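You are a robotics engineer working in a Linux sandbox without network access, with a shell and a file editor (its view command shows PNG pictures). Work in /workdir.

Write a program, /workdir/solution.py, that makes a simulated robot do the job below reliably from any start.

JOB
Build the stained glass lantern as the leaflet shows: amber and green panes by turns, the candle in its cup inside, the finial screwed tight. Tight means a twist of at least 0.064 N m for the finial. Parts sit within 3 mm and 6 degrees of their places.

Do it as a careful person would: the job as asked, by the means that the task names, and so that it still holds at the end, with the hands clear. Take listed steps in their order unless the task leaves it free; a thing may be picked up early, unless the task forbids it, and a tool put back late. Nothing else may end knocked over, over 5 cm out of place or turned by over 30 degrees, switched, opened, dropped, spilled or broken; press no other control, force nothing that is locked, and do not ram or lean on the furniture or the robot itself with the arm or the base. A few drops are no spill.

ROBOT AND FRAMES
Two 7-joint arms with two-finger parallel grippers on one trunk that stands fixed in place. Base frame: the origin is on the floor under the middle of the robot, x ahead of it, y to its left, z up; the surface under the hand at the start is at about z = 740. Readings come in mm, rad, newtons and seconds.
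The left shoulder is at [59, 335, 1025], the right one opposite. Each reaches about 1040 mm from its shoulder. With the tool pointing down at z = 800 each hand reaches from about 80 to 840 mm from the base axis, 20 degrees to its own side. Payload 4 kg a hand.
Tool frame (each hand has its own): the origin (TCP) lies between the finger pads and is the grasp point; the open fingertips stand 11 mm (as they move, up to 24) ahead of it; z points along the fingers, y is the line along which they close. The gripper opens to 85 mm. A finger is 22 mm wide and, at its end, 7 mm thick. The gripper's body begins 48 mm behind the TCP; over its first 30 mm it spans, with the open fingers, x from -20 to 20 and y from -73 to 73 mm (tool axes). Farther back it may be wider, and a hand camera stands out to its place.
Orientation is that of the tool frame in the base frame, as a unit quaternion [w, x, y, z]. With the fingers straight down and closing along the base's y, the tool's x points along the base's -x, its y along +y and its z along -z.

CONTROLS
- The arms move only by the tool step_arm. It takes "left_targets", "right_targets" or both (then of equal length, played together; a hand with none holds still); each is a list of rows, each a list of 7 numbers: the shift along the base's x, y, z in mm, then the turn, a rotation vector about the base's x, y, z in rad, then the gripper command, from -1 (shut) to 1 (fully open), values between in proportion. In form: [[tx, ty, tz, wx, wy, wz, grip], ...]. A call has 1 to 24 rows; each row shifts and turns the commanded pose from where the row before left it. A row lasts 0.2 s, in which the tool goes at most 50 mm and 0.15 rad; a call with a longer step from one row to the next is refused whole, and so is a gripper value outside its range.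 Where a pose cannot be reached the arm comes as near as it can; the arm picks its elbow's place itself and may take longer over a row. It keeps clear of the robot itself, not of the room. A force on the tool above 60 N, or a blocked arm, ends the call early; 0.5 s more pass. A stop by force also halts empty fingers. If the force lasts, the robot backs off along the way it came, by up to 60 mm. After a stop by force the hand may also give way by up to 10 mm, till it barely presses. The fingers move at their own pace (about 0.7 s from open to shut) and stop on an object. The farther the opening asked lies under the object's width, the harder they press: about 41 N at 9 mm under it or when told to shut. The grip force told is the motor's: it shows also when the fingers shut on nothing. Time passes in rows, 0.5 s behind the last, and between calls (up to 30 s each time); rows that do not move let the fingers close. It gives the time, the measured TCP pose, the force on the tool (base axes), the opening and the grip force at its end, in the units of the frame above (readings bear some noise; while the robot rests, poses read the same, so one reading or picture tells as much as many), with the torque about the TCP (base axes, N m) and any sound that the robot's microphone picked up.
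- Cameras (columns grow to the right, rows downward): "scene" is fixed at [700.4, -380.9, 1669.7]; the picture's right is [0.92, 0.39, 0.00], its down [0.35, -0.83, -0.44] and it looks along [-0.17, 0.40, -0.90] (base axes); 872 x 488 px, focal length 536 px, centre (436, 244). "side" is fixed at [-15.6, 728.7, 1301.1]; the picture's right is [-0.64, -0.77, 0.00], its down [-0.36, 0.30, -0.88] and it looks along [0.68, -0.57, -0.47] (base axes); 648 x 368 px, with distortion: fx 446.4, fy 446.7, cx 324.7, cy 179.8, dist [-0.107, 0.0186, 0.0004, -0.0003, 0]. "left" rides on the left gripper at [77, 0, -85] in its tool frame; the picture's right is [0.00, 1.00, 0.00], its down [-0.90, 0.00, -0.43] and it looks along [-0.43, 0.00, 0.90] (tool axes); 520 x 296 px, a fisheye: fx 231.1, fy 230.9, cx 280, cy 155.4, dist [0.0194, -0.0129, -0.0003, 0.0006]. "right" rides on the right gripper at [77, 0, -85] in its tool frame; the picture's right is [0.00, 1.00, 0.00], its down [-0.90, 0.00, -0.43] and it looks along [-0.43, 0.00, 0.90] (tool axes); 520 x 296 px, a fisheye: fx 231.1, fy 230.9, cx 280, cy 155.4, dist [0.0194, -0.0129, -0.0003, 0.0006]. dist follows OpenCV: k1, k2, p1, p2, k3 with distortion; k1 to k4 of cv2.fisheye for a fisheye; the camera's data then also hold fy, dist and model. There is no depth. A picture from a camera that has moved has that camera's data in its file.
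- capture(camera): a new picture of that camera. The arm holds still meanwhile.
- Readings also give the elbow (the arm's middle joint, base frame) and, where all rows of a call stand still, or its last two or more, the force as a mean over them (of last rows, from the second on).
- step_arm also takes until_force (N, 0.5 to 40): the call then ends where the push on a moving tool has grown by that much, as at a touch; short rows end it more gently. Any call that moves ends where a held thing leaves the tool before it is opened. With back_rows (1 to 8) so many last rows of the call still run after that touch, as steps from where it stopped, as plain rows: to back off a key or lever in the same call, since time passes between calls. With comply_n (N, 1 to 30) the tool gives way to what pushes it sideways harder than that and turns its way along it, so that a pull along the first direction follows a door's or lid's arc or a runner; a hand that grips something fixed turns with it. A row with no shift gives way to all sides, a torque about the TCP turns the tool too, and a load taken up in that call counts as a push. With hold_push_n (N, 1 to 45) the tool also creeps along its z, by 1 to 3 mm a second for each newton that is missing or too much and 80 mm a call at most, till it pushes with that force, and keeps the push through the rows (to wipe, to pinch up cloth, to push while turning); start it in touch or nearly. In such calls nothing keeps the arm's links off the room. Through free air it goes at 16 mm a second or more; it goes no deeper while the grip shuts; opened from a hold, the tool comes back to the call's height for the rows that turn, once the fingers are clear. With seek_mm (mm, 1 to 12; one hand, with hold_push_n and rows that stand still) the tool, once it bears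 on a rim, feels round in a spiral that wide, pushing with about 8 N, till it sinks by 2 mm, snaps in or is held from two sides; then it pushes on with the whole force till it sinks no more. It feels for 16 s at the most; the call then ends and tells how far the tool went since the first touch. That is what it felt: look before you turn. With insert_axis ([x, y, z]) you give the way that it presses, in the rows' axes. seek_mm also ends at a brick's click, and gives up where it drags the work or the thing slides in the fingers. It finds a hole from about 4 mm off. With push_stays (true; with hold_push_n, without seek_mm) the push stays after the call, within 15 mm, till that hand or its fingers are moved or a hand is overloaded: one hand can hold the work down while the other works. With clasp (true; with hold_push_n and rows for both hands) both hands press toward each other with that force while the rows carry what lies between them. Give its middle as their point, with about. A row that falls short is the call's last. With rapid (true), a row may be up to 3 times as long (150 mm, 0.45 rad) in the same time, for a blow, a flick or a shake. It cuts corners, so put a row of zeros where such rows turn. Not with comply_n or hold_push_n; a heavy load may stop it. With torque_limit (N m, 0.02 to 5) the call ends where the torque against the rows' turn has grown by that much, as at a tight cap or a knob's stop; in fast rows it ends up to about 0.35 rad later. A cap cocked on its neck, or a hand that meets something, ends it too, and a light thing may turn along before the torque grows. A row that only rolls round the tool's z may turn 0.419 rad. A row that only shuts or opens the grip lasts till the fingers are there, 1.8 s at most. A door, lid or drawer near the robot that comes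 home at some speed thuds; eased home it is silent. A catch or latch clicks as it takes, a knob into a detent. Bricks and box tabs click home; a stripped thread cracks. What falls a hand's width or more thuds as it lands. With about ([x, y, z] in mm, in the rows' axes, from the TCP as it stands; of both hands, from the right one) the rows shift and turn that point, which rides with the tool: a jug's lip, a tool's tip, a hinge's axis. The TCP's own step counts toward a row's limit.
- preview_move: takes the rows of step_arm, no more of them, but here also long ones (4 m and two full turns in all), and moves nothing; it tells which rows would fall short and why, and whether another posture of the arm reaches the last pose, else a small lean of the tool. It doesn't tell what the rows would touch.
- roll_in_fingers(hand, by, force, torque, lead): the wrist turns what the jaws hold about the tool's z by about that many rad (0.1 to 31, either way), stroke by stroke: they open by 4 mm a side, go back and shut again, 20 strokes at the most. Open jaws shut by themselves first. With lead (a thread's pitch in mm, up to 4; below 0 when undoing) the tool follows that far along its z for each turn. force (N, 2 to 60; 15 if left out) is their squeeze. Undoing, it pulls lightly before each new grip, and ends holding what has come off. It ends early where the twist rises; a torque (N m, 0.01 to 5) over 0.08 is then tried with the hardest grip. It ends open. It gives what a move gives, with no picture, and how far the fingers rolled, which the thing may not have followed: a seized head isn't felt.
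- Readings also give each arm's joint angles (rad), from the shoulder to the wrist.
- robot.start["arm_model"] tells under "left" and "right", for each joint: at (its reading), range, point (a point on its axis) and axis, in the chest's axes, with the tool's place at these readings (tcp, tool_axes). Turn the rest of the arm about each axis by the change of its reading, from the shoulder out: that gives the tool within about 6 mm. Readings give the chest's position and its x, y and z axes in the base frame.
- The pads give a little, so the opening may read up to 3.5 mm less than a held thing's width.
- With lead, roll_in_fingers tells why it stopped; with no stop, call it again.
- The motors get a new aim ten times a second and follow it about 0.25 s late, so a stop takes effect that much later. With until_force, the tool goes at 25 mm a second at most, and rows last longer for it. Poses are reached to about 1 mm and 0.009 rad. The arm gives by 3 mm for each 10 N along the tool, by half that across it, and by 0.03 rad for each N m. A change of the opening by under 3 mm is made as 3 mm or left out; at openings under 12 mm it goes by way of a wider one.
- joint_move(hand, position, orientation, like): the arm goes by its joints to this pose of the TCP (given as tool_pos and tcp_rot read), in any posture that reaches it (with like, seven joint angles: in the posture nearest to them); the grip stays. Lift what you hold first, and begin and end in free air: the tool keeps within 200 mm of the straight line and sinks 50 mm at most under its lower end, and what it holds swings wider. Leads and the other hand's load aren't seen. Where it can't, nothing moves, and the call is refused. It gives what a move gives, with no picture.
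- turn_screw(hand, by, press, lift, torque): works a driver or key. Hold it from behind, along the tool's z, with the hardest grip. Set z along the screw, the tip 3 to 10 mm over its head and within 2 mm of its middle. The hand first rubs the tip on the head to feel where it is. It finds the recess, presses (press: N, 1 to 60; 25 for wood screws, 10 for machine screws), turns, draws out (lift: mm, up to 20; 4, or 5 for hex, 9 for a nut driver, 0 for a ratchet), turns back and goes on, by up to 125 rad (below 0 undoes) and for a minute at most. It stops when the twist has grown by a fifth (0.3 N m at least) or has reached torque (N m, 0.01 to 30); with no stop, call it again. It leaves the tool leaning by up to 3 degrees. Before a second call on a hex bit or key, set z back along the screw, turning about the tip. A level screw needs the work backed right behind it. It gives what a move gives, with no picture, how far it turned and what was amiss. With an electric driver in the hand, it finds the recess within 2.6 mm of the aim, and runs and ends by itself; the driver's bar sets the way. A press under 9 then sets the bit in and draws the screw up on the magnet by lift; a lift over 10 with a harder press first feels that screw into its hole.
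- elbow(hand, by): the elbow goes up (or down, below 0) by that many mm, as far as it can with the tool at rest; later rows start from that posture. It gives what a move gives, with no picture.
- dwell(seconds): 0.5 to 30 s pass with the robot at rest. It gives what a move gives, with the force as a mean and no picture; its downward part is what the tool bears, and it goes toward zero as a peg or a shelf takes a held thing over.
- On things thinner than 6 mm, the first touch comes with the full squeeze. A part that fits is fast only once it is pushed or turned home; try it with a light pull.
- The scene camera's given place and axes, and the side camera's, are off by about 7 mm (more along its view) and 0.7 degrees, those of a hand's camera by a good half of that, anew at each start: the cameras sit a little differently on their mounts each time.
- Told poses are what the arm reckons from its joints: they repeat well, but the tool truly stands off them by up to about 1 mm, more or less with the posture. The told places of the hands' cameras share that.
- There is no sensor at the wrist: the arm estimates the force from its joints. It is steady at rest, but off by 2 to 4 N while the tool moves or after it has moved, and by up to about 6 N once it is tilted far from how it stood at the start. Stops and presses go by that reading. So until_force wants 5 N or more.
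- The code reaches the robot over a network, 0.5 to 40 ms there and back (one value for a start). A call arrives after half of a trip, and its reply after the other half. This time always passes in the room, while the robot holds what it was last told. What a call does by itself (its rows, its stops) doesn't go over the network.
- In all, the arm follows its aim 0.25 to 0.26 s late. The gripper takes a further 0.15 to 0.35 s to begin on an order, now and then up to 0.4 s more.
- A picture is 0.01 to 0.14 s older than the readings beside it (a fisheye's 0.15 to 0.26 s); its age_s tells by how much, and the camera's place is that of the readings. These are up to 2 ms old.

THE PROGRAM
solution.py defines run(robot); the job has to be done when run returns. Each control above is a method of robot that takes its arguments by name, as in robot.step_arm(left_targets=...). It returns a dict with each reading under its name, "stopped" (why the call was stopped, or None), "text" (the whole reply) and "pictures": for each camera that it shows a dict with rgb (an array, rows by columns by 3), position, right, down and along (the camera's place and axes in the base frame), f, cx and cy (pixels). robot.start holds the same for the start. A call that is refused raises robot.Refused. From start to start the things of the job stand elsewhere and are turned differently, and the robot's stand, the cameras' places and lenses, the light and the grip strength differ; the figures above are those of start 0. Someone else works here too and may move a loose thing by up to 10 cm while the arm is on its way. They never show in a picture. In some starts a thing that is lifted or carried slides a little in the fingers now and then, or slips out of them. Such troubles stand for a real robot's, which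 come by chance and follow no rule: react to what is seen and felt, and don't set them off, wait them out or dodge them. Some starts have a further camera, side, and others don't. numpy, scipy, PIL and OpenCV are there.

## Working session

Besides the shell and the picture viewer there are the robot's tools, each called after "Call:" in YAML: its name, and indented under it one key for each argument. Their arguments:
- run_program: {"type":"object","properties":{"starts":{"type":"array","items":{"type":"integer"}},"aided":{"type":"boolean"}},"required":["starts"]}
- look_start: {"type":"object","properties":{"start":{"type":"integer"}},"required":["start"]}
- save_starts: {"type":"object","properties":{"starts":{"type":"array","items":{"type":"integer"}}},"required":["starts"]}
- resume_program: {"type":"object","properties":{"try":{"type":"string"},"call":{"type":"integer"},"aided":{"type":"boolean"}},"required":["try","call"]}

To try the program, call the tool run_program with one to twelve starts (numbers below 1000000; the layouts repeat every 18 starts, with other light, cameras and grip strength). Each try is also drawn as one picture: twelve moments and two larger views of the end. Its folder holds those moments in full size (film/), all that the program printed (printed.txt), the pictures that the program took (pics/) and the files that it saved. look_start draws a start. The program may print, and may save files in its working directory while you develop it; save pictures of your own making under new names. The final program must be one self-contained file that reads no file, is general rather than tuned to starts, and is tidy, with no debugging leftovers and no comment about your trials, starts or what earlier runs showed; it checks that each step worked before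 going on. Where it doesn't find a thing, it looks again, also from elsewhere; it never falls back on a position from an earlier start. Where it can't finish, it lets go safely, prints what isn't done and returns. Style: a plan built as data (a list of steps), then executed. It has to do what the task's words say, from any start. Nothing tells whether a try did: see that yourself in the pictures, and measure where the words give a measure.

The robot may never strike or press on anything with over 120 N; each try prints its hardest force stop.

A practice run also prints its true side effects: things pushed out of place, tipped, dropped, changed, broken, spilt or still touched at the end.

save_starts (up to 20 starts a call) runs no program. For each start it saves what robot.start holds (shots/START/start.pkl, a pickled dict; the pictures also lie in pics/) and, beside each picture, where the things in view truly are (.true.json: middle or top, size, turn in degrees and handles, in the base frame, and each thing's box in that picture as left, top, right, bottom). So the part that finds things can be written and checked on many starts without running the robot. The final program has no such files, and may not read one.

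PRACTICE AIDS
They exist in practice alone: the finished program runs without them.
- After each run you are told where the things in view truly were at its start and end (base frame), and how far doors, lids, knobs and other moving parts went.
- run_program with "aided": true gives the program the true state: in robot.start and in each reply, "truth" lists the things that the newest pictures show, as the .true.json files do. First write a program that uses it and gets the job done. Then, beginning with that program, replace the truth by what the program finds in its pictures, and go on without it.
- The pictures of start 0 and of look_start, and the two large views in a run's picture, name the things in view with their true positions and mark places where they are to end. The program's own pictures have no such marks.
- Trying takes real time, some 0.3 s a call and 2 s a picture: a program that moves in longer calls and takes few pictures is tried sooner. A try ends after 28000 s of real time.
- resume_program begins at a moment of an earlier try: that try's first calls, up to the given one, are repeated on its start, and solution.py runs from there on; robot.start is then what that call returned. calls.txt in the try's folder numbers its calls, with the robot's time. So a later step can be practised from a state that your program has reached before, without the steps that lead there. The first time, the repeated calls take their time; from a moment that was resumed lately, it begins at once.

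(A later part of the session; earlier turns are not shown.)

```bash
cd /workdir && sed -n 316,390p src/50_job.py && cat src/15_things.py
```

```text
        """Slides the frame round the other things till it is within this radius of the arms' shoulders,
        and at least this far ahead."""
        arms, frame = arms or self.arms, self.the("frame")

        def outside(points):
            return np.max([least_x - points[..., 0], *(arm.distance(points) - radius for arm in arms)], axis=0)

        for _ in range(4):
            if outside(frame.middle) < 10:
                return
            ahead = self.free_path(frame, outside)[-1] - frame.middle[:2]
            ahead = np.append(ahead / norm(ahead), 0) @ frame.pose[:3, :3]
            ways = [(-place(grip) @ ahead / 15, grip) for _, grip in grips(frame)]
            arm = self.grasp(frame, self.by_distance(frame.middle), ways)
            for point in self.free_path(frame, outside):
                if arm.feel([*(point - frame.middle[:2]), 0], step=5, force=15):
                    raise Setback("the frame is stuck")
            self.let_go(arm, spare=21)
            self.rise(arm)
            if not self.refit(frame, [self.look(arm)]):
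                self.find(frame)
        raise Setback("the frame does not come along")

    def free_path(self, frame, outside):
        """The points of the frame's shortest way into an area that keeps off the other things.
        outside tells how far points lie outside that area."""
        xs, ys = np.arange(390, 800, 5.0), np.arange(-250, 300, 5.0)
        grid = box(xs, ys, (TABLE_Z,))
        arrived, room = outside(grid) < 0, gap(grid, self.besides(frame)) - 83
        start = norm(grid - frame.middle, axis=1).argmin()
        open_nodes, parents = [(0.0, start, start)], {}
        while open_nodes:
            cost, node, parent = heapq.heappop(open_nodes)
            if node in parents:
                continue
            parents[node] = parent
            if arrived[node] and room[node] > 12:
                path = [node]
                while path[-1] != start:
                    path.append(parents[path[-1]])
                return grid[path[::4][::-1], :2]
            for dx, dy in itertools.product((-1, 0, 1), repeat=2):
                i, j = node // len(ys) + dx, node % len(ys) + dy
                if 0 <= i < len(xs) and 0 <= j < len(ys) and room[i * len(ys) + j] > min(room[start] - 1, 3):
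                    squeeze = max(20 - room[i * len(ys) + j], 0) / 4
                    heapq.heappush(open_nodes, (cost + np.hypot(dx, dy) * (1 + squeeze), i * len(ys) + j, node))
        raise Setback("there is no free way for the frame")

    def can_tip(self, thing, pose):
        """Whether the left hand has the room and the reach to stand up a thing that lies in this pose."""
        arm = self.left
        lying, standing = pose @ slant_grip(thing), stood_up(pose) @ slant_grip(thing)
        across = abs(wrap(bearing(pose[:3, 2]) - bearing(place(pose) - arm.shoulder), 180)) > 60
        above = shift(z=APPROACH + 10)
        return (across and pose[0, 3] < 620 and self.room(thing, [lying, standing]) > 12
                and arm.can_pass([self.over(arm, lying), above @ lying, lying, above @ lying,
                                  above @ standing, standing, standing @ shift(z=-50)]))

    def lay_for_tipping(self, thing):
        """Lays a thing where and how the left hand can tip it, or else where that hand can take it on."""
        arm = self.holder() or (self.left if self.left.leeway(thing.middle) > -20 else self.right)
        spots = self.spots(thing, [arm, self.left])
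        poses = [shift(*spot) @ turn_z(bearing(spot - self.left.shoulder) + side) @ LYING[thing.kind]
                 for side in (90, -90) for spot in spots]
        good = (pose for pose in poses if all(self.can_tip(thing, shift(x) @ pose) for x in span(10)))
        poses = list(itertools.islice(good, 3)) + poses * (arm is self.right)
        self.carry_to(self.holder() or self.take(thing, [arm], leans=(0, -15, 15)), poses)

    def stand_up(self, thing):
        """Stands a lying thing on its foot, by taking it at a slant and leaning the hand over the other way."""
        arm = self.holder()
        if not arm or arm.pose[2, 2] < -0.85:
            if thing.rest is UPRIGHT:
                return
            for _ in range(3):


# --------------------------------------------------------------------------------------- things

TABLE_Z = 740.0

# The colour of each material as the logarithms of brightness, red/green and blue/green, all relative
# to the table near by: their means, spreads and correlations. "dark" is the frame and the roof,
# "pale" the candle's top and the panes' diamonds, "other" the fingers and the panes' rims.
PALETTE = {
    "table": ((0.0, 0.0, 0.0), (0.08, 0.011, 0.023), (0.0, 0.1, 0.1)),
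    "dark": ((-1.18, 0.19, -0.29), (0.4, 0.042, 0.093), (-0.4, 0.6, -0.7)),
    "brass": ((-0.55, 0.31, -0.87), (0.38, 0.094, 0.28), (-0.65, 0.55, -0.85)),
    "wood": ((-0.25, 0.22, -0.35), (0.29, 0.026, 0.05), (-0.3, 0.5, -0.5)),
    "amber": ((-0.66, 0.4, -0.79), (0.33, 0.07, 0.34), (-0.2, 0.3, -0.8)),
    "green": ((-0.83, -0.32, -0.45), (0.3, 0.22, 0.15), (0.1, 0.6, 0.3)),
    "pale": ((0.08, 0.06, -0.12), (0.33, 0.042, 0.087), (-0.7, 0.75, -0.85)),
    "wax": ((-0.11, 0.04, -0.11), (0.28, 0.015, 0.05), (-0.1, 0.6, -0.3)),
    "other": ((-1.1, 0.01, -0.05), (0.5, 0.029, 0.06), (0.1, 0.3, -0.2)),
}
MATERIALS = list(PALETTE)
TABLE, BRASS, OTHER = map(MATERIALS.index, ("table", "brass", "other"))


class Solid:
    """A convex body of one material."""

    def __init__(self, material, points):
        hull = ConvexHull(points)
        self.material = MATERIALS.index(material)
        self.points = hull.points[hull.vertices]
        self.planes = np.unique(hull.equations.round(5), axis=0)
        self.middle = self.points.mean(0)
        self.size = norm(self.points - self.middle, axis=1).max()

    def distance(self, origin, rays):
        """How far each ray goes until it meets the solid; infinite where it misses."""
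        result = np.full(len(rays), np.inf)
        offset = self.middle - origin
        close = offset @ offset - (rays @ offset) ** 2 < self.size ** 2
        if close.any():
            slope = rays[close] @ self.planes[:, :3].T + 1e-12
            cut = -(self.planes[:, :3] @ origin + self.planes[:, 3]) / slope
            enter, leave = np.where(slope < 0, cut, 0).max(1), np.where(slope > 0, cut, np.inf).min(1)
            result[close] = np.where(enter < leave, enter, np.inf)
        return result


def rings(corners, *profile):
    """The corners of regular polygons, each given as (radius, z)."""
    angles = np.linspace(0, 2 * np.pi, corners, endpoint=False)
    return np.array([[r * np.cos(a), r * np.sin(a), z] for r, z in profile for a in angles])


def box(xs, ys, zs):
    return np.array(list(itertools.product(xs, ys, zs)), float)


def span(half):
    return -half, half


def frame_solids():
    wing = apply(turn_z(30), box((51, 61), (-24.4,), (14, 114.5)))
    post = np.vstack([wing, wing * [1, -1, 1], box((70.5,), (0,), (14, 114.5))])
    return [Solid("dark", rings(6, (82, 0), (83, 7), (72, 16))),
            Solid("brass", rings(24, (27, 37), (27, 40))),
            *(Solid("dark", apply(turn_z(angle), post)) for angle in range(0, 360, 60))]


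def pane_solids(colour):
    glass = box(span(0.02), span(27.6), (0.9, 99.3))
    diamond = np.vstack([box(span(0.02), span(16), (50.9,)), box(span(0.02), (0,), (22.2, 79.6))])
    return [Solid("other", box(span(1.9), span(27.5), (1, 100))),
            *(Solid(colour, glass + [x, 0, 0]) for x in span(2)),
            *(Solid("pale", diamond + [x, 0, 0]) for x in span(2.1))]


def hand_solids(width):
    tip, half = fingertip(width), width / 2
    pad = np.vstack([box(span(9.7), (half - 0.5, half + 6.5), (tip - 1.2, tip - 38)),
                     box(span(5), (half + 15,), (tip - 9.5, tip - 38))])
    links = np.vstack([box(span(19), (half - 2, half + 26), (tip - 38,)),
                       box(span(20), (5, half + 40), (-55,))])
    return [Solid("other", part * [1, side, 1]) for part in (pad, links) for side in (1, -1)]


SHAPES = {
    "frame": frame_solids(),
    "cup": [Solid("brass", rings(24, (22.4, 0), (22.2, 23.8)))],
    "candle": [Solid("wax", rings(24, (18.6, 0), (18.6, 41.5))),
               Solid("pale", rings(24, (18.62, 41.4), (18.62, 41.6))),
               Solid("other", rings(6, (0.9, 41.6), (0.9, 49)))],
    "amber": pane_solids("amber"),
    "green": pane_solids("green"),
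    "rack": [Solid("wood", box(span(70), span(36), (0, 27.5)))],
    "roof": [Solid("dark", rings(6, (78.5, 0), (82.2, 10.5), (18.5, 44.5))),
             Solid("brass", rings(24, (16.1, 44), (16.1, 63))),
             Solid("brass", rings(8, (3, 63), (3, 76)))],
    "finial": [Solid("brass", rings(16, (11.8, 0), (11.8, 14))),
               Solid("brass", rings(8, (6, 14), (6, 20))),
               Solid("brass", rings(16, (6, 19), (12.3, 25.5), (11.2, 32.5), (1.5, 46)))],
}
PANES = ("amber", "green")
ROUND = ("cup", "finial", "candle")
UPRIGHT = np.eye(4)
SLOTS = [shift(x, 0, 8) for x in (-48, 0, 48)]      # the seats of the panes in a rack
IN_SLOT = [     # how a pane may stand in its seat: leaning on a side, or askew with a corner out
    *(turn_y(lean) for lean in span(2)),
    *(shift(y=-22 * side) @ turn_x(21 * side) @ shift(y=28 * side) for side in span(1)),
]
LEANING = [turn_z(side) @ shift(-30, 0, 20) @ turn_y(20) for side in (0, 180)]      # on a rack, against a pane
LYING = {       # a thing on its side, with its middle over the origin and its foot towards x
    kind: shift(z=height) @ turn_y(-90) @ shift(z=-length / 2)
    for kind, height, length in (("cup", 22.4, 24), ("candle", 18.6, 49), ("finial", 12.1, 46),
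                                 ("amber", 2, 100), ("green", 2, 100))
}
ON_EDGE = shift(z=28) @ turn_x(90) @ shift(z=-50)       # a pane on its long edge
SYMMETRY = {"frame": 60, "roof": 60, "rack": 180}


def rests(kind):
    """The ways in which a thing may rest on the table."""
    return [UPRIGHT] if kind in SYMMETRY else [UPRIGHT, LYING[kind]] + [ON_EDGE] * (kind in PANES)


def rests_all_round(kind):
    """The poses in which a thing may rest on the table, around the origin."""
    if kind in SYMMETRY or kind in PANES:
        return [turn_z(angle) @ rest for rest in rests(kind) for angle in range(0, SYMMETRY.get(kind, 180), 10)]
    return [UPRIGHT] + [turn_z(angle) @ LYING[kind] for angle in range(0, 360, 15)]


def same_pane(pose):
    """The four poses in which a pane fills the same space."""
    return [pose @ end @ face for end in (UPRIGHT, shift(z=100) @ turn_x(180)) for face in (UPRIGHT, turn_z(180))]


class Thing:
    """A thing rides on its carrier, which is another thing, an arm or None for the table."""

    def __init__(self, kind, seat=None, carrier=None, solids=None):
        self.kind, self.seat, self.carrier = kind, seat, carrier
        self.solids = solids or SHAPES[kind]
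        self.corners = np.vstack([solid.points for solid in self.solids])
        self.materials = list({solid.material for solid in self.solids})
        self.doubt = 0.0        # by how much better than usual a picture must confirm it
        self.awkward = False    # whether the fingers failed to get at it where it is

    @property
    def pose(self):
        return self.seat if self.carrier is None else self.carrier.pose @ self.seat

    @pose.setter
    def pose(self, pose):
        self.seat = pose if self.carrier is None else inv(self.carrier.pose) @ pose

    def hand_over(self, carrier):
        pose, self.carrier = self.pose, carrier
        self.pose = pose

    def rides_on(self, other):
        return self.carrier is other or isinstance(self.carrier, Thing) and self.carrier.rides_on(other)

    @property
    def is_racked(self):
        return isinstance(self.carrier, Thing) and self.carrier.kind == "rack"

    @property
    def middle(self):
        return apply(self.pose, [0, 0, self.corners[:, 2].max() / 2])

    @property
    def rest(self):
        """The way of resting that is nearest to how it stands, or to how it hangs under a hand that points down."""
        up = -self.seat[2, :3] if isinstance(self.carrier, Arm) else self.pose[2, :3]
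        return max(rests(self.kind), key=lambda rest: rest[2, :3] @ up)

    @property
    def name(self):
        return self.kind + " pane" * (self.kind in PANES)


def cast(origin, rays, things):
    """The solid that each ray meets first (or None), its material and its distance."""
    solids = np.full(len(rays), None)
    materials, least = np.full(len(rays), TABLE), np.full(len(rays), np.inf)
    for thing in things:
        pose = thing.pose
        start, directions = (origin - place(pose)) @ pose[:3, :3], rays @ pose[:3, :3]
        for solid in thing.solids:
            distance = solid.distance(start, directions)
            nearer = distance < least
            solids[nearer], materials[nearer], least[nearer] = solid, solid.material, distance[nearer]
    return solids, materials, least
```

```bash
cd /workdir && cat src/40_bench.py
```

```text
# ---------------------------------------------------------------------------------------- bench

CLEARANCE = 25.0        # between the highest thing and whatever travels over it
SURVEY = [      # from where the whole table is seen: hand, x, y, height and yaw
    ("right", 560, -100, 300, -60), ("right", 560, -330, 300, -150),
    ("right", 420, -330, 220, -250), ("right", 520, -200, 200, -90),
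    ("left", 560, 120, 300, 20), ("left", 580, 450, 300, 140),
    ("left", 420, 400, 220, 260), ("left", 520, 250, 200, 90),
]
ASLANT = [(90, -190), (180, 190), (180, -190), (135, -190), (-135, 190)]    # yaw, and how far to the side of a place
# The least quality of a thing: one that was searched for, one that is where it was expected, one in its seat.
FOUND = {"candle": 0.68, "amber": 0.68, "green": 0.68}      # else 0.55
STILL_THERE = {"candle": 0.6, "cup": 0.42, "amber": 0.44}   # else 0.48
SEATED = {"cup": 0.32, "candle": 0.62, "amber": 0.42, "green": 0.55, "finial": 0.3}     # else 0.48


def gap(points, things):
    """How far each point is from the things, taken as reaching down to the table."""
    least = np.full(len(points), np.inf)
    for solid in (apply(thing.pose, solid.points) for thing in things for solid in thing.solids):
        corners = cv2.convexHull(solid[:, :2].astype(np.float32))[:, 0]
        sides = np.roll(corners, -1, axis=0) - corners
        offsets = points[:, None, :2] - corners
        along = np.clip((offsets * sides).sum(2) / (sides ** 2).sum(1), 0, 1)
        level = norm(offsets - along[..., None] * sides, axis=2).min(1)
        inside = (sides[:, 0] * offsets[..., 1] > sides[:, 1] * offsets[..., 0]).all(1)
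        least = np.minimum(least, np.maximum(np.where(inside, -level, level), points[:, 2] - solid[:, 2].max()))
    return least


def at_rest(thing):
    """The thing's pose, set level on the table."""
    return shift(*thing.middle[:2], TABLE_Z) @ turn_z(bearing((thing.pose @ inv(thing.rest))[:3, 0])) @ thing.rest


def glass_colour(pane, views):
    spots = apply(pane.pose, box((0,), span(17), (70, 80, 90)))[None]
    votes = sum(sample(view.odds, view.project(spots))[0].sum(0) for view in views)
    return max(PANES, key=lambda colour: votes[MATERIALS.index(colour)])


def search(thing, views, area, things):
    """Looks for the thing in the area, at its height if it rides on another. Returns whether it is there."""
    if len(views) < (4 if thing.kind in PANES else 3):      # fewer do not tell how it rests
        return False
    height = thing.pose[2, 3] - TABLE_Z if thing.carrier else 0
    starts = candidates(thing, [shift(z=height) @ pose for pose in rests_all_round(thing.kind)], views, things, area)
    least = FOUND.get(thing.kind, 0.55)
    if thing.kind in PANES:
        return search_pane(thing, starts, views, area, things, least)
    if not refine(thing, starts, on_table, views, things, least):
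        return thing.kind == "roof" and len(views) > 3 and refine(thing, starts, anyhow, views, things, 0.7)
    panes = [pane for pane in things if pane.carrier is thing and pane.kind in PANES]
    if panes:
        scores = []
        for _ in range(360 // SYMMETRY[thing.kind]):
            thing.pose = thing.pose @ turn_z(SYMMETRY[thing.kind])
            scores.append((sum(quality(pane, views, things) for pane in panes), len(scores), thing.pose))
        thing.pose = max(scores)[2]
    return True


def search_pane(pane, starts, views, area, things, least):
    """Looks for a pane that rests on the table or leans on something. Its axes are taken to point upwards."""
    level = refine(pane, starts, on_table, views, things, least)
    starts = [pane.pose, *(tumbled(pane, views, things, area, seed) for seed in range(3))]
    starts += [twin.pose @ pose for twin in things if twin.kind == pane.kind and twin.is_racked for pose in LEANING]
    tilted = refine(pane, starts, anyhow, views, things, max(level + 0.04, least - 0.04))
    pane.pose = max(same_pane(pane.pose), key=lambda pose: pose[2, :3].sum())
    if norm(apply(at_rest(pane) - pane.pose, pane.corners), axis=1).max() < 8:
        pane.pose = at_rest(pane)
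    return level or tilted


class Bench:
    """Knows where the things are, looks for them, and takes the hands over them."""

    def __init__(self, robot):
        self.robot = robot
        self.left, self.right = self.arms = Arm(robot, "left"), Arm(robot, "right")
        self.things = []
        self.setbacks = 0       # in the present step

    def all(self, *kinds):
        return [thing for thing in self.things if thing.kind in kinds]

    def the(self, kind):
        return self.all(kind)[0]

    def besides(self, carrier):
        """All things but this one and those that ride on it; carrier may be an arm too."""
        return [thing for thing in self.things if thing is not carrier and not thing.rides_on(carrier)]

    def other(self, arm):
        return self.left if arm is self.right else self.right

    def by_distance(self, point):
        return sorted(self.arms, key=lambda arm: arm.distance(point))

    def over(self, arm, pose):
        """The pose, raised till the hand and its load clear everything."""
        resting = [thing for thing in self.besides(arm) if thing.carrier not in self.arms]
        top = max([TABLE_Z + 115] + [apply(thing.pose, thing.corners)[:, 2].max() for thing in resting])
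        load = [apply(arm.held.seat, arm.held.corners)] if arm.held else []
        hang = -(np.vstack([hand_points(12), *load]) @ pose[2, :3]).min()
        return arm.within_reach(at_height(pose, max(top + hang + CLEARANCE, pose[2, 3])))

    def rise(self, arm):
        goal = self.over(arm, arm.pose)
        if goal[2, 3] > arm.pose[2, 3] + 3:
            arm.move(goal)

    def park(self, arm):
        if norm((place(arm.pose) - place(PARKED[arm.side]))[:2]) > 40:
            self.rise(arm)
            arm.tuck_elbow()
            arm.move(self.over(arm, PARKED[arm.side]))
            arm.tuck_elbow()

    def make_way(self, arm):
        """Gets an arm ready to travel, and parks the other one."""
        self.park(self.other(arm))
        arm.tuck_elbow()
        if arm.is_twisted() and not arm.held:
            self.rise(arm)
            arm.move(pointing_down(480, 200 * arm.sign, TABLE_Z + 320, 180))
            arm.untwist()

    def travel(self, arm, pose):
        self.make_way(arm)
        self.rise(arm)
        arm.move(self.over(arm, pose))

    def look(self, arm):
        arm.rest()
        return View(arm, self.robot.capture(camera=arm.side)["pictures"][arm.side])

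    def look_from(self, side, x, y, height, yaw):
        arm = getattr(self, side)
        self.travel(arm, pointing_down(x, y, TABLE_Z + height, yaw))
        return self.look(arm)

    def look_at(self, point, height, yaw, back=0, aside=0):
        """A picture of a place by the nearer hand. Its yaw counts from the direction in which the arm reaches."""
        arm = self.by_distance(point)[0]
        yaw += bearing(point - arm.shoulder) + 15 * (self.setbacks % 3 - 1)
        spot = point - apply(turn_z(yaw), [back, aside, 0])
        x, y, _ = arm.shoulder + (spot - arm.shoulder) * np.clip(1, *np.divide((380, 620), arm.distance(spot)))
        return self.look_from(arm.side, x, max(y, WALL_SIDE + 100), height, yaw)

    def views_of(self, point, height):
        """Four pictures of a place: the first by a hand that is near by, if there is one, the others from around."""
        arm = min(self.arms, key=lambda arm: norm(place(arm.pose) - point))
        near_by = norm((place(arm.pose) - point)[:2]) < 220
        if near_by:
            self.rise(arm)
            yield self.look(arm)
        for yaw in (75, 180, -75, 130)[:4 - near_by]:
            yield self.look_at(point, height, yaw, back=height / 3)

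    def survey(self):
        """Finds all things, and how the cameras sit on their mounts."""
        self.things = []
        aside = 25 * (-1) ** self.setbacks * (self.setbacks > 0)
        views = [self.look_from(side, x - 15 * self.setbacks, y, height, yaw + aside)
                 for side, x, y, height, yaw in SURVEY]
        hands = {view.hand: (UPRIGHT, (0,) * 6) for view in views}
        adjust(hands, views, [], (10, 6, 3, 1.5), (4, 4, 8, 0.3, 0.3, 0.3))
        for kinds in (("frame", "roof", "rack", "rack"), ROUND):
            for kind in kinds:
                thing = Thing(kind, UPRIGHT)
                panes = [Thing("amber", slot, thing) for slot in SLOTS if kind == "rack"]
                if not search(thing, views, WORKSPACE, self.things + panes):
                    raise Setback(f"no {kind} is seen")
                self.things += [thing, *(Thing(glass_colour(pane, views), pane.seat, thing) for pane in panes)]
            loose = {thing: on_table(thing) for thing in self.things if thing.carrier is None}
            adjust(loose, views, self.things, (4, 2, 1.5), (2, 2, 3, 0.4, 0.4, 0.4))
        if len(self.all("green")) != 3:
            raise Setback("three panes of each colour are not seen")

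    def refit(self, thing, views):
        """Corrects the pose of a resting thing. Returns whether it is about where it was expected."""
        starts, play = [thing.pose], in_slot if thing.kind in PANES and thing.carrier else on_table
        if thing.is_racked:
            slot = thing.carrier.pose @ min(SLOTS, key=lambda slot: norm(place(slot) - place(thing.seat)))
            starts += [slot @ pose for pose in IN_SLOT]
        return refine(thing, starts, play, views, self.things, STILL_THERE.get(thing.kind, 0.48) + thing.doubt)

    def stands_proud(self, thing, views):
        """How far a fitted thing is seen above its seat; None if it is not seen there."""
        seat, lowest = thing.seat, -7.5
        if thing.kind in ("cup", "candle"):     # only from the side do they differ from their empty seats
            views, lowest = [view for view in views if view.slant(thing.middle) > 27], -2.5
        self.refit(thing.carrier, views)
        starts = [shift(z=height) @ thing.pose for height in (0, 8, 16)]
        seen = refine(thing, starts, in_seat, views, self.things, SEATED.get(thing.kind, 0.48))
        offset, thing.seat = place(thing.seat) - place(seat), seat
        return offset[2] if seen and norm(offset[:2]) < 4.5 and offset[2] > lowest else None

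    def is_there(self, thing, views):
        """Whether a thing is seen in its seat. An empty slot looks a little like a pane, so the fewer
        the pictures of a rack, the clearer they have to be."""
        if thing.carrier in self.all("frame", "roof"):
            return self.stands_proud(thing, views[:4]) is not None
        return self.refit(thing, views[:4]) > thing.is_racked * max(0.8 - 0.07 * len(views), 0)

    def find(self, thing, homes=()):
        """Searches for a thing near its last place and then everywhere; what it rides on has moved with it.
        homes are the likely seats of a thing that has got away, each with its carrier."""
        centre, carrier, seat = thing.middle, thing.carrier, thing.seat
        near = np.clip(centre[:2, None] + [-160, 160], WORKSPACE[:, :1], WORKSPACE[:, 1:])
        others, views = self.besides(carrier) if carrier else self.things, []
        aslant = (self.look_at(centre, 170, yaw, aside=aside) for yaw, aside in ASLANT)
        for view in itertools.chain(self.views_of(centre, 260), aslant, (self.look_from(*stop) for stop in SURVEY)):
            views.append(view)
            for thing.carrier, thing.seat in homes:
                if self.is_there(thing, views):
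                    return
            thing.carrier, thing.seat = carrier, seat
            if search(thing, views, near if len(views) <= 4 + len(ASLANT) else WORKSPACE, others):
                if carrier:
                    carrier.pose, thing.seat = thing.pose @ inv(seat), seat
                return
        thing.carrier, thing.seat = homes[-1] if homes else (carrier, seat)
        raise Setback(f"the {thing.name} is not found")

    def track_down(self, thing, homes):
        """Finds a thing that has got away, in one of its homes or on the table. There, a round thing gets
        a second look, for it may have toppled."""
        thing.carrier, thing.seat = None, shift(*thing.middle[:2], TABLE_Z)
        self.find(thing, homes)
        if thing.carrier is None and thing.kind in ROUND:
            self.find(thing)

    def locate(self, thing, view):
        """Corrects the pose of a resting thing. If it is not seen there, finds it and raises a Setback."""
        if thing.is_racked:
            self.locate(thing.carrier, view)
        if self.refit(thing, [view]):
            return
        expected = thing.middle
        if thing.is_racked:
            self.track_down(thing, [(thing.carrier, thing.seat)])
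        else:
            self.find(thing)
        if norm(thing.middle - expected) < 8:
            thing.doubt = max(thing.doubt - 0.1, -0.2)
        raise Setback(f"the {thing.name} was not seen where it was expected")
```

```bash
cd /workdir && cat src/20_arm.py; cat runs/062_start84567/printed.txt; sed -n 480,520p runs/062_start84567/calls.txt | cut -c1-260
```

```text
# ----------------------------------------------------------------------------------------- arms

ROW_SHIFT = 40.0        # per row in free air
ROW_TURN = 0.14         # rad per row
MAX_ROWS = 24
TOUCH = 6.0             # N
WALL_SIDE = -430.0      # the y beyond which an arm may meet a wall
USUAL_POSTURE = [0.0, 0.5, 0.0, 1.4, 0.0, 1.3, 0.0]     # rad
PARKED = {"left": pointing_down(420, 500, TABLE_Z + 270, 90), "right": pointing_down(430, -360, TABLE_Z + 270, -90)}


def fingertip(width):
    """How far the fingertips stand ahead of the TCP at this opening."""
    return np.sqrt(57.2 ** 2 - (width / 2 - 6.1) ** 2) - 33.0


def hand_points(width):
    """Points on the outside of the hand, in the tool frame."""
    tip, half = fingertip(width), width / 2
    fingers = [box((-11, 0, 11), span(y), (z,)) for y, z in
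               ((half, tip), (half + 7, tip), (half + 13, tip - 12), (half + 24, tip - 36))]
    body = [box((-20, 0, 20), np.linspace(-y, y, 7), (z,)) for y, z in ((half + 34, tip - 46), (70, -62))]
    camera = box((-60, 60, 80, 100), (-22, 0, 22), (-65, -105))
    wrist = rings(8, *((48, z) for z in range(-100, -311, -35)))
    return np.vstack([*fingers, *body, camera, wrist])


class Arm:
    """One arm with its gripper. Each move starts from the measured pose."""

    def __init__(self, robot, side):
        self.robot, self.side = robot, side
        self.sign = 1 if side == "left" else -1
        self.other_hand = place(PARKED["right" if side == "left" else "left"])      # while this one works
        model = robot.start["arm_model"][side]
        shoulder, elbow, wrist = np.array(model["point"])[[1, 3, 5]]
        self.shoulder = shoulder @ np.array(robot.start["chest axes"]) + robot.start["chest position"]
        self.length = norm(elbow - shoulder) + norm(wrist - elbow)
        self.hand_length = norm(model["tcp"] - wrist)
        self.roll_sense = np.sign(np.dot(model["axis"][6], model["tool_axes"][2]))
        self.read(robot.start)
        self.grip = min(self.width / 42.5 - 1, 1.0)
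        self.mount = np.eye(4)      # correction of the told camera pose
        self.whites = []            # the table's tint in each picture of its camera
        self.held = None            # the thing in its fingers

    def read(self, reply):
        w, x, y, z = reply[self.side + "_tcp_rot"]
        self.pose = shift(*reply[self.side + "_tool_pos"])
        self.pose[:3, :3] = Rotation.from_quat([x, y, z, w]).as_matrix()
        self.width = reply[self.side + "_grip_width"]
        self.elbow = reply[self.side + "_elbow"] - self.shoulder
        self.joints = reply[self.side + "_joint angles"]
        return reply

    def call(self, control, **arguments):
        return self.read(getattr(self.robot, control)(hand=self.side, **arguments))

    def wrist(self, pose):
        """The wrist's middle, seen from the shoulder."""
        return apply(pose, [0, 0, -self.hand_length]) - self.shoulder

    def distance(self, points):
        """How far the points are from the shoulder, seen from above."""
        return norm(points[..., :2] - self.shoulder[:2], axis=-1)

    def leeway(self, points):
        """How far the points lie inside the area in which the hand works well."""
        return np.minimum(650 - self.distance(points), norm((points - self.other_hand)[..., :2], axis=-1) - 260)

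    def within_reach(self, pose):
        """The pose, drawn level towards the shoulder as far as the arm's length demands."""
        wrist = self.wrist(pose)
        most = np.sqrt((self.length - 8) ** 2 - wrist[2] ** 2)
        return shift(*wrist[:2] * min(most / norm(wrist[:2]) - 1, 0)) @ pose

    def waypoints(self, goals, step=ROW_SHIFT, turn=ROW_TURN):
        """Poses along straight lines from here through the goals, and the last joint's offset (rad) from
        the middle of its range at each goal. The hand spins the way that keeps this offset least."""
        poses, offsets, room = [self.pose], [], -self.roll_sense * self.joints[6]
        for start, goal in zip([self.pose, *goals], goals):
            change = goal @ inv(start)
            spin = np.arctan2(change[1, 0] - change[0, 1], change[0, 0] + change[1, 1])
            swing = np.radians(wrap(bearing(self.wrist(goal)) - bearing(self.wrist(start))))
            offset = wrap(room + spin - swing, 2 * np.pi)
            spin, room = offset - room + swing, offset
            lean = rotation_vector(inv(start) @ turn_z(-np.degrees(spin)) @ goal)
            way = place(goal) - place(start)
            count = int(max(norm(way) / step, np.hypot(spin, norm(lean)) / turn)) + 1
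            for part in np.arange(1, count + 1) / count:
                poses.append(turn_z(np.degrees(spin * part)) @ start @ twist([0, 0, 0, *lean * part]))
                poses[-1][:3, 3] = place(start) + way * part
            offsets.append(abs(offset))
        return poses, offsets

    def rows(self, goals, step=ROW_SHIFT, turn=ROW_TURN):
        poses = self.waypoints(goals, step, turn)[0]
        return [np.r_[place(b) - place(a), rotation_vector(b @ inv(a)), self.grip].tolist()
                for a, b in zip(poses, poses[1:])]

    def strain(self, *goals):
        """How far (rad) the last joint would get from the middle of its range at these poses."""
        return max(self.waypoints(goals, step=2000, turn=1.2)[1])

    def is_clear(self, pose):
        return norm((apply(pose, hand_points(85)) - self.other_hand)[:, :2], axis=1).min() > 150

    def can_pass(self, goals):
        if any(norm(self.wrist(goal)) > self.length - 4 or not self.is_clear(goal) for goal in goals):
            return False
        if self.strain(*goals) > 2.85:
            return False
        rows = self.rows(goals, step=2000, turn=1.2)
        return "every row is in reach" in self.robot.preview_move(**{self.side + "_targets": rows})["text"]

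    def play(self, rows, **options):
        """Plays the rows; returns why they were stopped, or None."""
        for first in range(0, len(rows), MAX_ROWS):
            targets = {self.side + "_targets": rows[first:first + MAX_ROWS]}
            stopped = self.read(self.robot.step_arm(**targets, **options))["stopped"]
            if stopped and "left the tool" in stopped:
                raise Setback(f"something slipped out of the {self.side} hand")
            if stopped:
                return stopped
        return None

    def move(self, *goals, step=ROW_SHIFT):
        """Moves through free air, and backs off from what it meets. Towards the wall's side, or with
        the hand aslant, it goes in short legs, with an eye on the elbow."""
        rows, stopped = self.rows(goals, step), None
        aslant = self.side == "right" and goals[-1][2, 2] > -0.9
        leg = 3 if aslant else 5 if goals[-1][1, 3] < -150 else MAX_ROWS
        while rows and not stopped:
            start = place(self.pose)
            stopped, rows = self.play(rows[:leg]), rows[leg:]
            if stopped:
                back = start - place(self.pose)
                self.play(self.rows([shift(*back * 40 / max(norm(back), 40)) @ self.pose], step=15))
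            if (rows or stopped or aslant) and self.shoulder[1] + self.elbow[1] < WALL_SIDE + 30:
                self.tuck_elbow()
        miss = inv(self.pose) @ goals[-1]
        if stopped or norm(place(miss)) > 12 or norm(rotation_vector(miss)) > 0.06:
            raise Setback(f"the {self.side} hand did not get to its goal ({stopped or 'out of reach'})")

    def settle(self, goal):
        """Moves, and makes up for what the joints' friction left over."""
        self.move(goal)
        for _ in range(2):
            if norm(place(goal) - place(self.pose)) > 0.6:
                self.move(goal)
        if norm(place(goal) - place(self.pose)) > 3:
            raise Setback(f"the {self.side} hand does not settle at its goal")

    def feel(self, way, step=4.0, force=TOUCH):
        """Shifts the hand slowly by way; returns whether it was stopped by a touch."""
        count, goal = int(norm(way) / step) + 1, place(self.pose) + way
        row = [float(part / count) for part in way] + [0.0, 0.0, 0.0, self.grip]
        if self.play([row] * count, until_force=force):
            return True
        if norm(goal - place(self.pose)) > 12:
            raise Setback(f"the {self.side} hand did not get to its goal")
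        return False

    def tuck_elbow(self):
        """Raises the elbow if it has strayed outwards, where there may be a wall."""
        wrist = self.wrist(self.pose)
        normal = np.cross(wrist, self.elbow)
        if self.sign * normal[2] / norm(normal) > 0.22 * norm(wrist[:2]) / norm(wrist):
            self.call("elbow", by=200)

    def is_twisted(self):
        """Whether the shoulder or the wrist stands turned over, so that a joint would soon meet its end."""
        return max(abs(self.joints[0]), abs(self.joints[4])) > 1.6

    def untwist(self):
        x, y, z, w = Rotation.from_matrix(self.pose[:3, :3]).as_quat().tolist()
        self.call("joint_move", position=place(self.pose).tolist(), orientation=[w, x, y, z], like=USUAL_POSTURE)

    def rest(self):
        """Waits for the fingers; once more if that is cut short."""
        for _ in range(2):
            if not self.read(self.robot.step_arm(**{self.side + "_targets": [[0.0] * 6 + [self.grip]]}))["stopped"]:
                return

    def jaws(self, width):
        self.grip = float(np.clip(width / 42.5 - 1, -1, 1))
        self.rest()
Setback: something slipped out of the right hand
Setback: the finial was not seen where it was expected
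Setback: the roof is not found
Setback: the roof is not found
Setback: something is under the finial
Setback: the roof is not found
Setback: the roof is not found
Setback: the roof is not found
Setback: something is under the finial
Setback: the roof is not found
Setback: the roof is not found
Setback: the roof is not found
Setback: something is under the finial
Setback: the roof is not found
Setback: the roof is not found
Setback: the roof is not found
Setback: something is under the finial
Setback: something is under the finial
Not done: screw the finial tight; take the hands away
480 575.6 s step_arm
481 576.3 s step_arm
482 576.3 s capture
483 577.7 s step_arm
484 580.0 s step_arm
485 581.7 s elbow
486 581.8 s preview_move
487 586.2 s step_arm
488 587.7 s step_arm
489 587.8 s capture
490 589.4 s step_arm
491 590.2 s step_arm
492 590.2 s capture
493 591.8 s step_arm
494 593.3 s step_arm
495 594.8 s step_arm
496 596.4 s step_arm
497 597.4 s step_arm
498 598.1 s step_arm
499 598.2 s capture
500 599.0 s step_arm
501 599.8 s step_arm
502 599.8 s capture
503 603.0 s step_arm
504 603.7 s step_arm
505 603.8 s capture
506 607.3 s step_arm
507 608.0 s step_arm
508 608.0 s capture
509 611.7 s step_arm
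510 612.4 s step_arm
511 612.5 s capture
512 618.3 s step_arm
513 619.1 s step_arm
514 619.8 s step_arm
515 619.9 s capture
516 623.6 s step_arm
517 624.3 s step_arm
518 624.4 s capture
519 627.9 s step_arm
520 628.7 s step_arm
```

```bash
cd /workdir && cat build.sh dev/hook.py; ls dev; cat tmp/show.py tmp/pics.py tmp/ed.py
```

```text
#!/bin/bash
# build.sh [hook files...]: concatenates the sources into solution.py
cd /workdir && cat src/[0-9]*.py "$@" > solution.py && python -m py_compile solution.py && python -m pyflakes solution.py 2>/dev/null; wc -l solution.py


# ---- dev logging (not part of the final program)
import pickle, sys, time, traceback
LOG, TEXT, WORST = [], [], [0, 0, '']
def note(*a):
    TEXT.append(' '.join(str(x) for x in a))
def callers():
    f = sys._getframe(2); names = []
    while f:
        n = f.f_code.co_name
        if n not in ('attempt', 'carry_out', 'run', '_run', '<genexpr>', '<listcomp>', 'call', 'play', '<module>', 'main', 'wrapped'): names.append(n)
        if n == 'attempt': break
        f = f.f_back
    return '<'.join(names[:4])
class Spy:
    def __init__(s, robot): s.robot, s.start, s.Refused, s.t, s.truth, s.n = robot, robot.start, robot.Refused, 0, None, 0
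    def __getattr__(s, name):
        def call(**kw):
            r = getattr(s.robot, name)(**kw); s.n += 1
            if isinstance(r, dict):
                s.t = r.get('time_s', s.t)
                if 'right_elbow' in r and r['right_elbow'][1] < WORST[0]: WORST[:] = r['right_elbow'][1], s.n, callers()
                if name == 'elbow': note('   elbow', kw['hand'], s.t, r[kw['hand'] + '_elbow'])
                if name == 'capture': s.truth, s.pic = r.get('truth'), r['pictures'][kw['camera']]
                extra = [l for l in r['text'].split('\n') if not l.startswith(('left_', 'right_', 'left joints', 'right joints', 'time_s', 'chest', 'stops so', 'hardest', 'stopped in row', 'taken', 'every row'))]
                if extra and name not in ('elbow', 'capture'): note('   >>', name, s.t, callers(), str(extra)[:230])
            return r
        return call
NAMES = {'frame': 'lantern frame', 'cup': 'candle cup', 'candle': 'lantern candle', 'roof': 'lantern roof', 'finial': 'finial', 'rack': 'pane rack', 'amber': 'amber pane', 'green': 'green pane'}
def true_error(thing):
    c = [t for t in SPY.truth or [] if t['name'] == NAMES[thing.kind]]
    if not c: return ''
    mid = apply(thing.pose, [0, 0, c[0]['size'][2] / 2]); t = min(c, key=lambda t: norm(t['centre'] - mid))
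    return 'err %s tilt %s/%.1f' % ((mid - t['centre']).round(1).tolist(), t['tilt'], np.degrees(np.arccos(np.clip(thing.pose[2, 2], -1, 1))))
_look, _refine, _attempt, _run, _quality, _lower = Bench.look, refine, attempt, run, quality, Job.lower
def look(self, arm):
    view = _look(self, arm)
    LOG.append(dict(tag=callers(), t=SPY.t, side=arm.side, tool=arm.pose, w=arm.width, pic=SPY.pic, truth=SPY.truth, mount=arm.mount,
                    held=arm.held and self.things.index(arm.held), belief=[(t.kind, t.pose) for t in self.things]))
    note(f'[{len(LOG) - 1}] t={SPY.t:.0f} call={SPY.n} {arm.side} {LOG[-1]["tag"]} w={arm.width}', place(arm.pose).round(1).tolist())
    return view
Bench.look = look
def lower(self, arm, height):
    r = _lower(self, arm, height); note('   lower short %.1f' % r); return r
Job.lower = lower
SCORES = []
def quality(*a):
    q = _quality(*a); SCORES.append(round(float(q), 2)); return q
def refine(thing, starts, play, views, things, least):
    SCORES.clear(); before = thing.pose
    ok = _refine(thing, starts, play, views, things, least)
    note('   fit', thing.kind, play.__name__, 'OK' if ok else 'FAIL', SCORES, 'moved', (place(thing.pose) - place(before)).round(1).tolist(), true_error(thing))
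    return ok
def attempt(job, action, *arguments):
    note('==', action.__name__, *arguments, 't', SPY.t)
    try: action(job, *arguments); return True
    except (Setback, job.robot.Refused) as e:
        print(f'[{len(LOG) - 1}]', action.__name__, *arguments, '|', e); note('SETBACK', e); return False
def run(robot):
    global SPY
    SPY = Spy(robot)
    try: _run(SPY)
    except Exception: print(traceback.format_exc()[-700:])
    finally:
        note('WORST elbow', WORST); pickle.dump(LOG, open('log.pkl', 'wb')); open('notes.txt', 'w').write('\n'.join(TEXT) + '\n')
base_job.py
base_things.py
calib.py
cards.py
data.py
drop.py
dropf.py
explore1.py
explore2.py
explore3.py
explore4.py
explore5.py
explore6.py
explore7.py
explore8.py
explore9.py
geo.py
hook.py
kin0.py
lay.py
layouts.py
lib0.py
lib1.py
lose.py
near.py
ortho.py
ortho2.py
palette.py
panefit.py
plan_view.py
ramp.py
ramp2.py
ramp3.py
replay.py
shapefit.py
sheet.py
short.py
sift_ba.py
sill.py
vis.py
import sys; sys.path.insert(0,'dev')
from replay import *
R=Run(sys.argv[1]); ids=[int(a) for a in sys.argv[2].split(',')]
ims=[]
for i in ids:
    e=R.L[i]; v=R.view(e); im=(255*(v.raw/255.)**.8).astype(np.uint8); im=cv2.resize(im,None,fx=1.5,fy=1.5,interpolation=cv2.INTER_CUBIC)
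    cv2.putText(im,str(i),(5,20),0,.7,(255,255,0),2); ims.append(im)
if len(ims)%2: ims.append(ims[0]*0)
cv2.imwrite('tmp/show.png',np.vstack([np.hstack(ims[k:k+2]) for k in range(0,len(ims),2)])[...,::-1])
import sys,glob,json,cv2,numpy as np
ims=[]
for n in sys.argv[2].split(','):
    f=glob.glob(f'{sys.argv[1]}/pics/{int(n):03d}_*.png')[0]; im=cv2.imread(f); im=(255*(im/255.)**.8).astype(np.uint8)
    im=cv2.resize(im,None,fx=1.3,fy=1.3,interpolation=cv2.INTER_CUBIC); cv2.putText(im,n,(5,20),0,.7,(0,255,255),2); ims.append(im)
    print(n,json.load(open(f[:-3]+'json'))['position'])
if len(ims)%2: ims.append(ims[0]*0)
cv2.imwrite('tmp/show.png',np.vstack([np.hstack(ims[k:k+2]) for k in range(0,len(ims),2)]))
def sub(f,a,b):
    s=open(f).read(); assert s.count(a)==1,(f,a,s.count(a)); open(f,'w').write(s.replace(a,b))
G,T,A,V,B,J=['src/'+n for n in('10_geometry.py','15_things.py','20_arm.py','30_vision.py','40_bench.py','50_job.py')]
```

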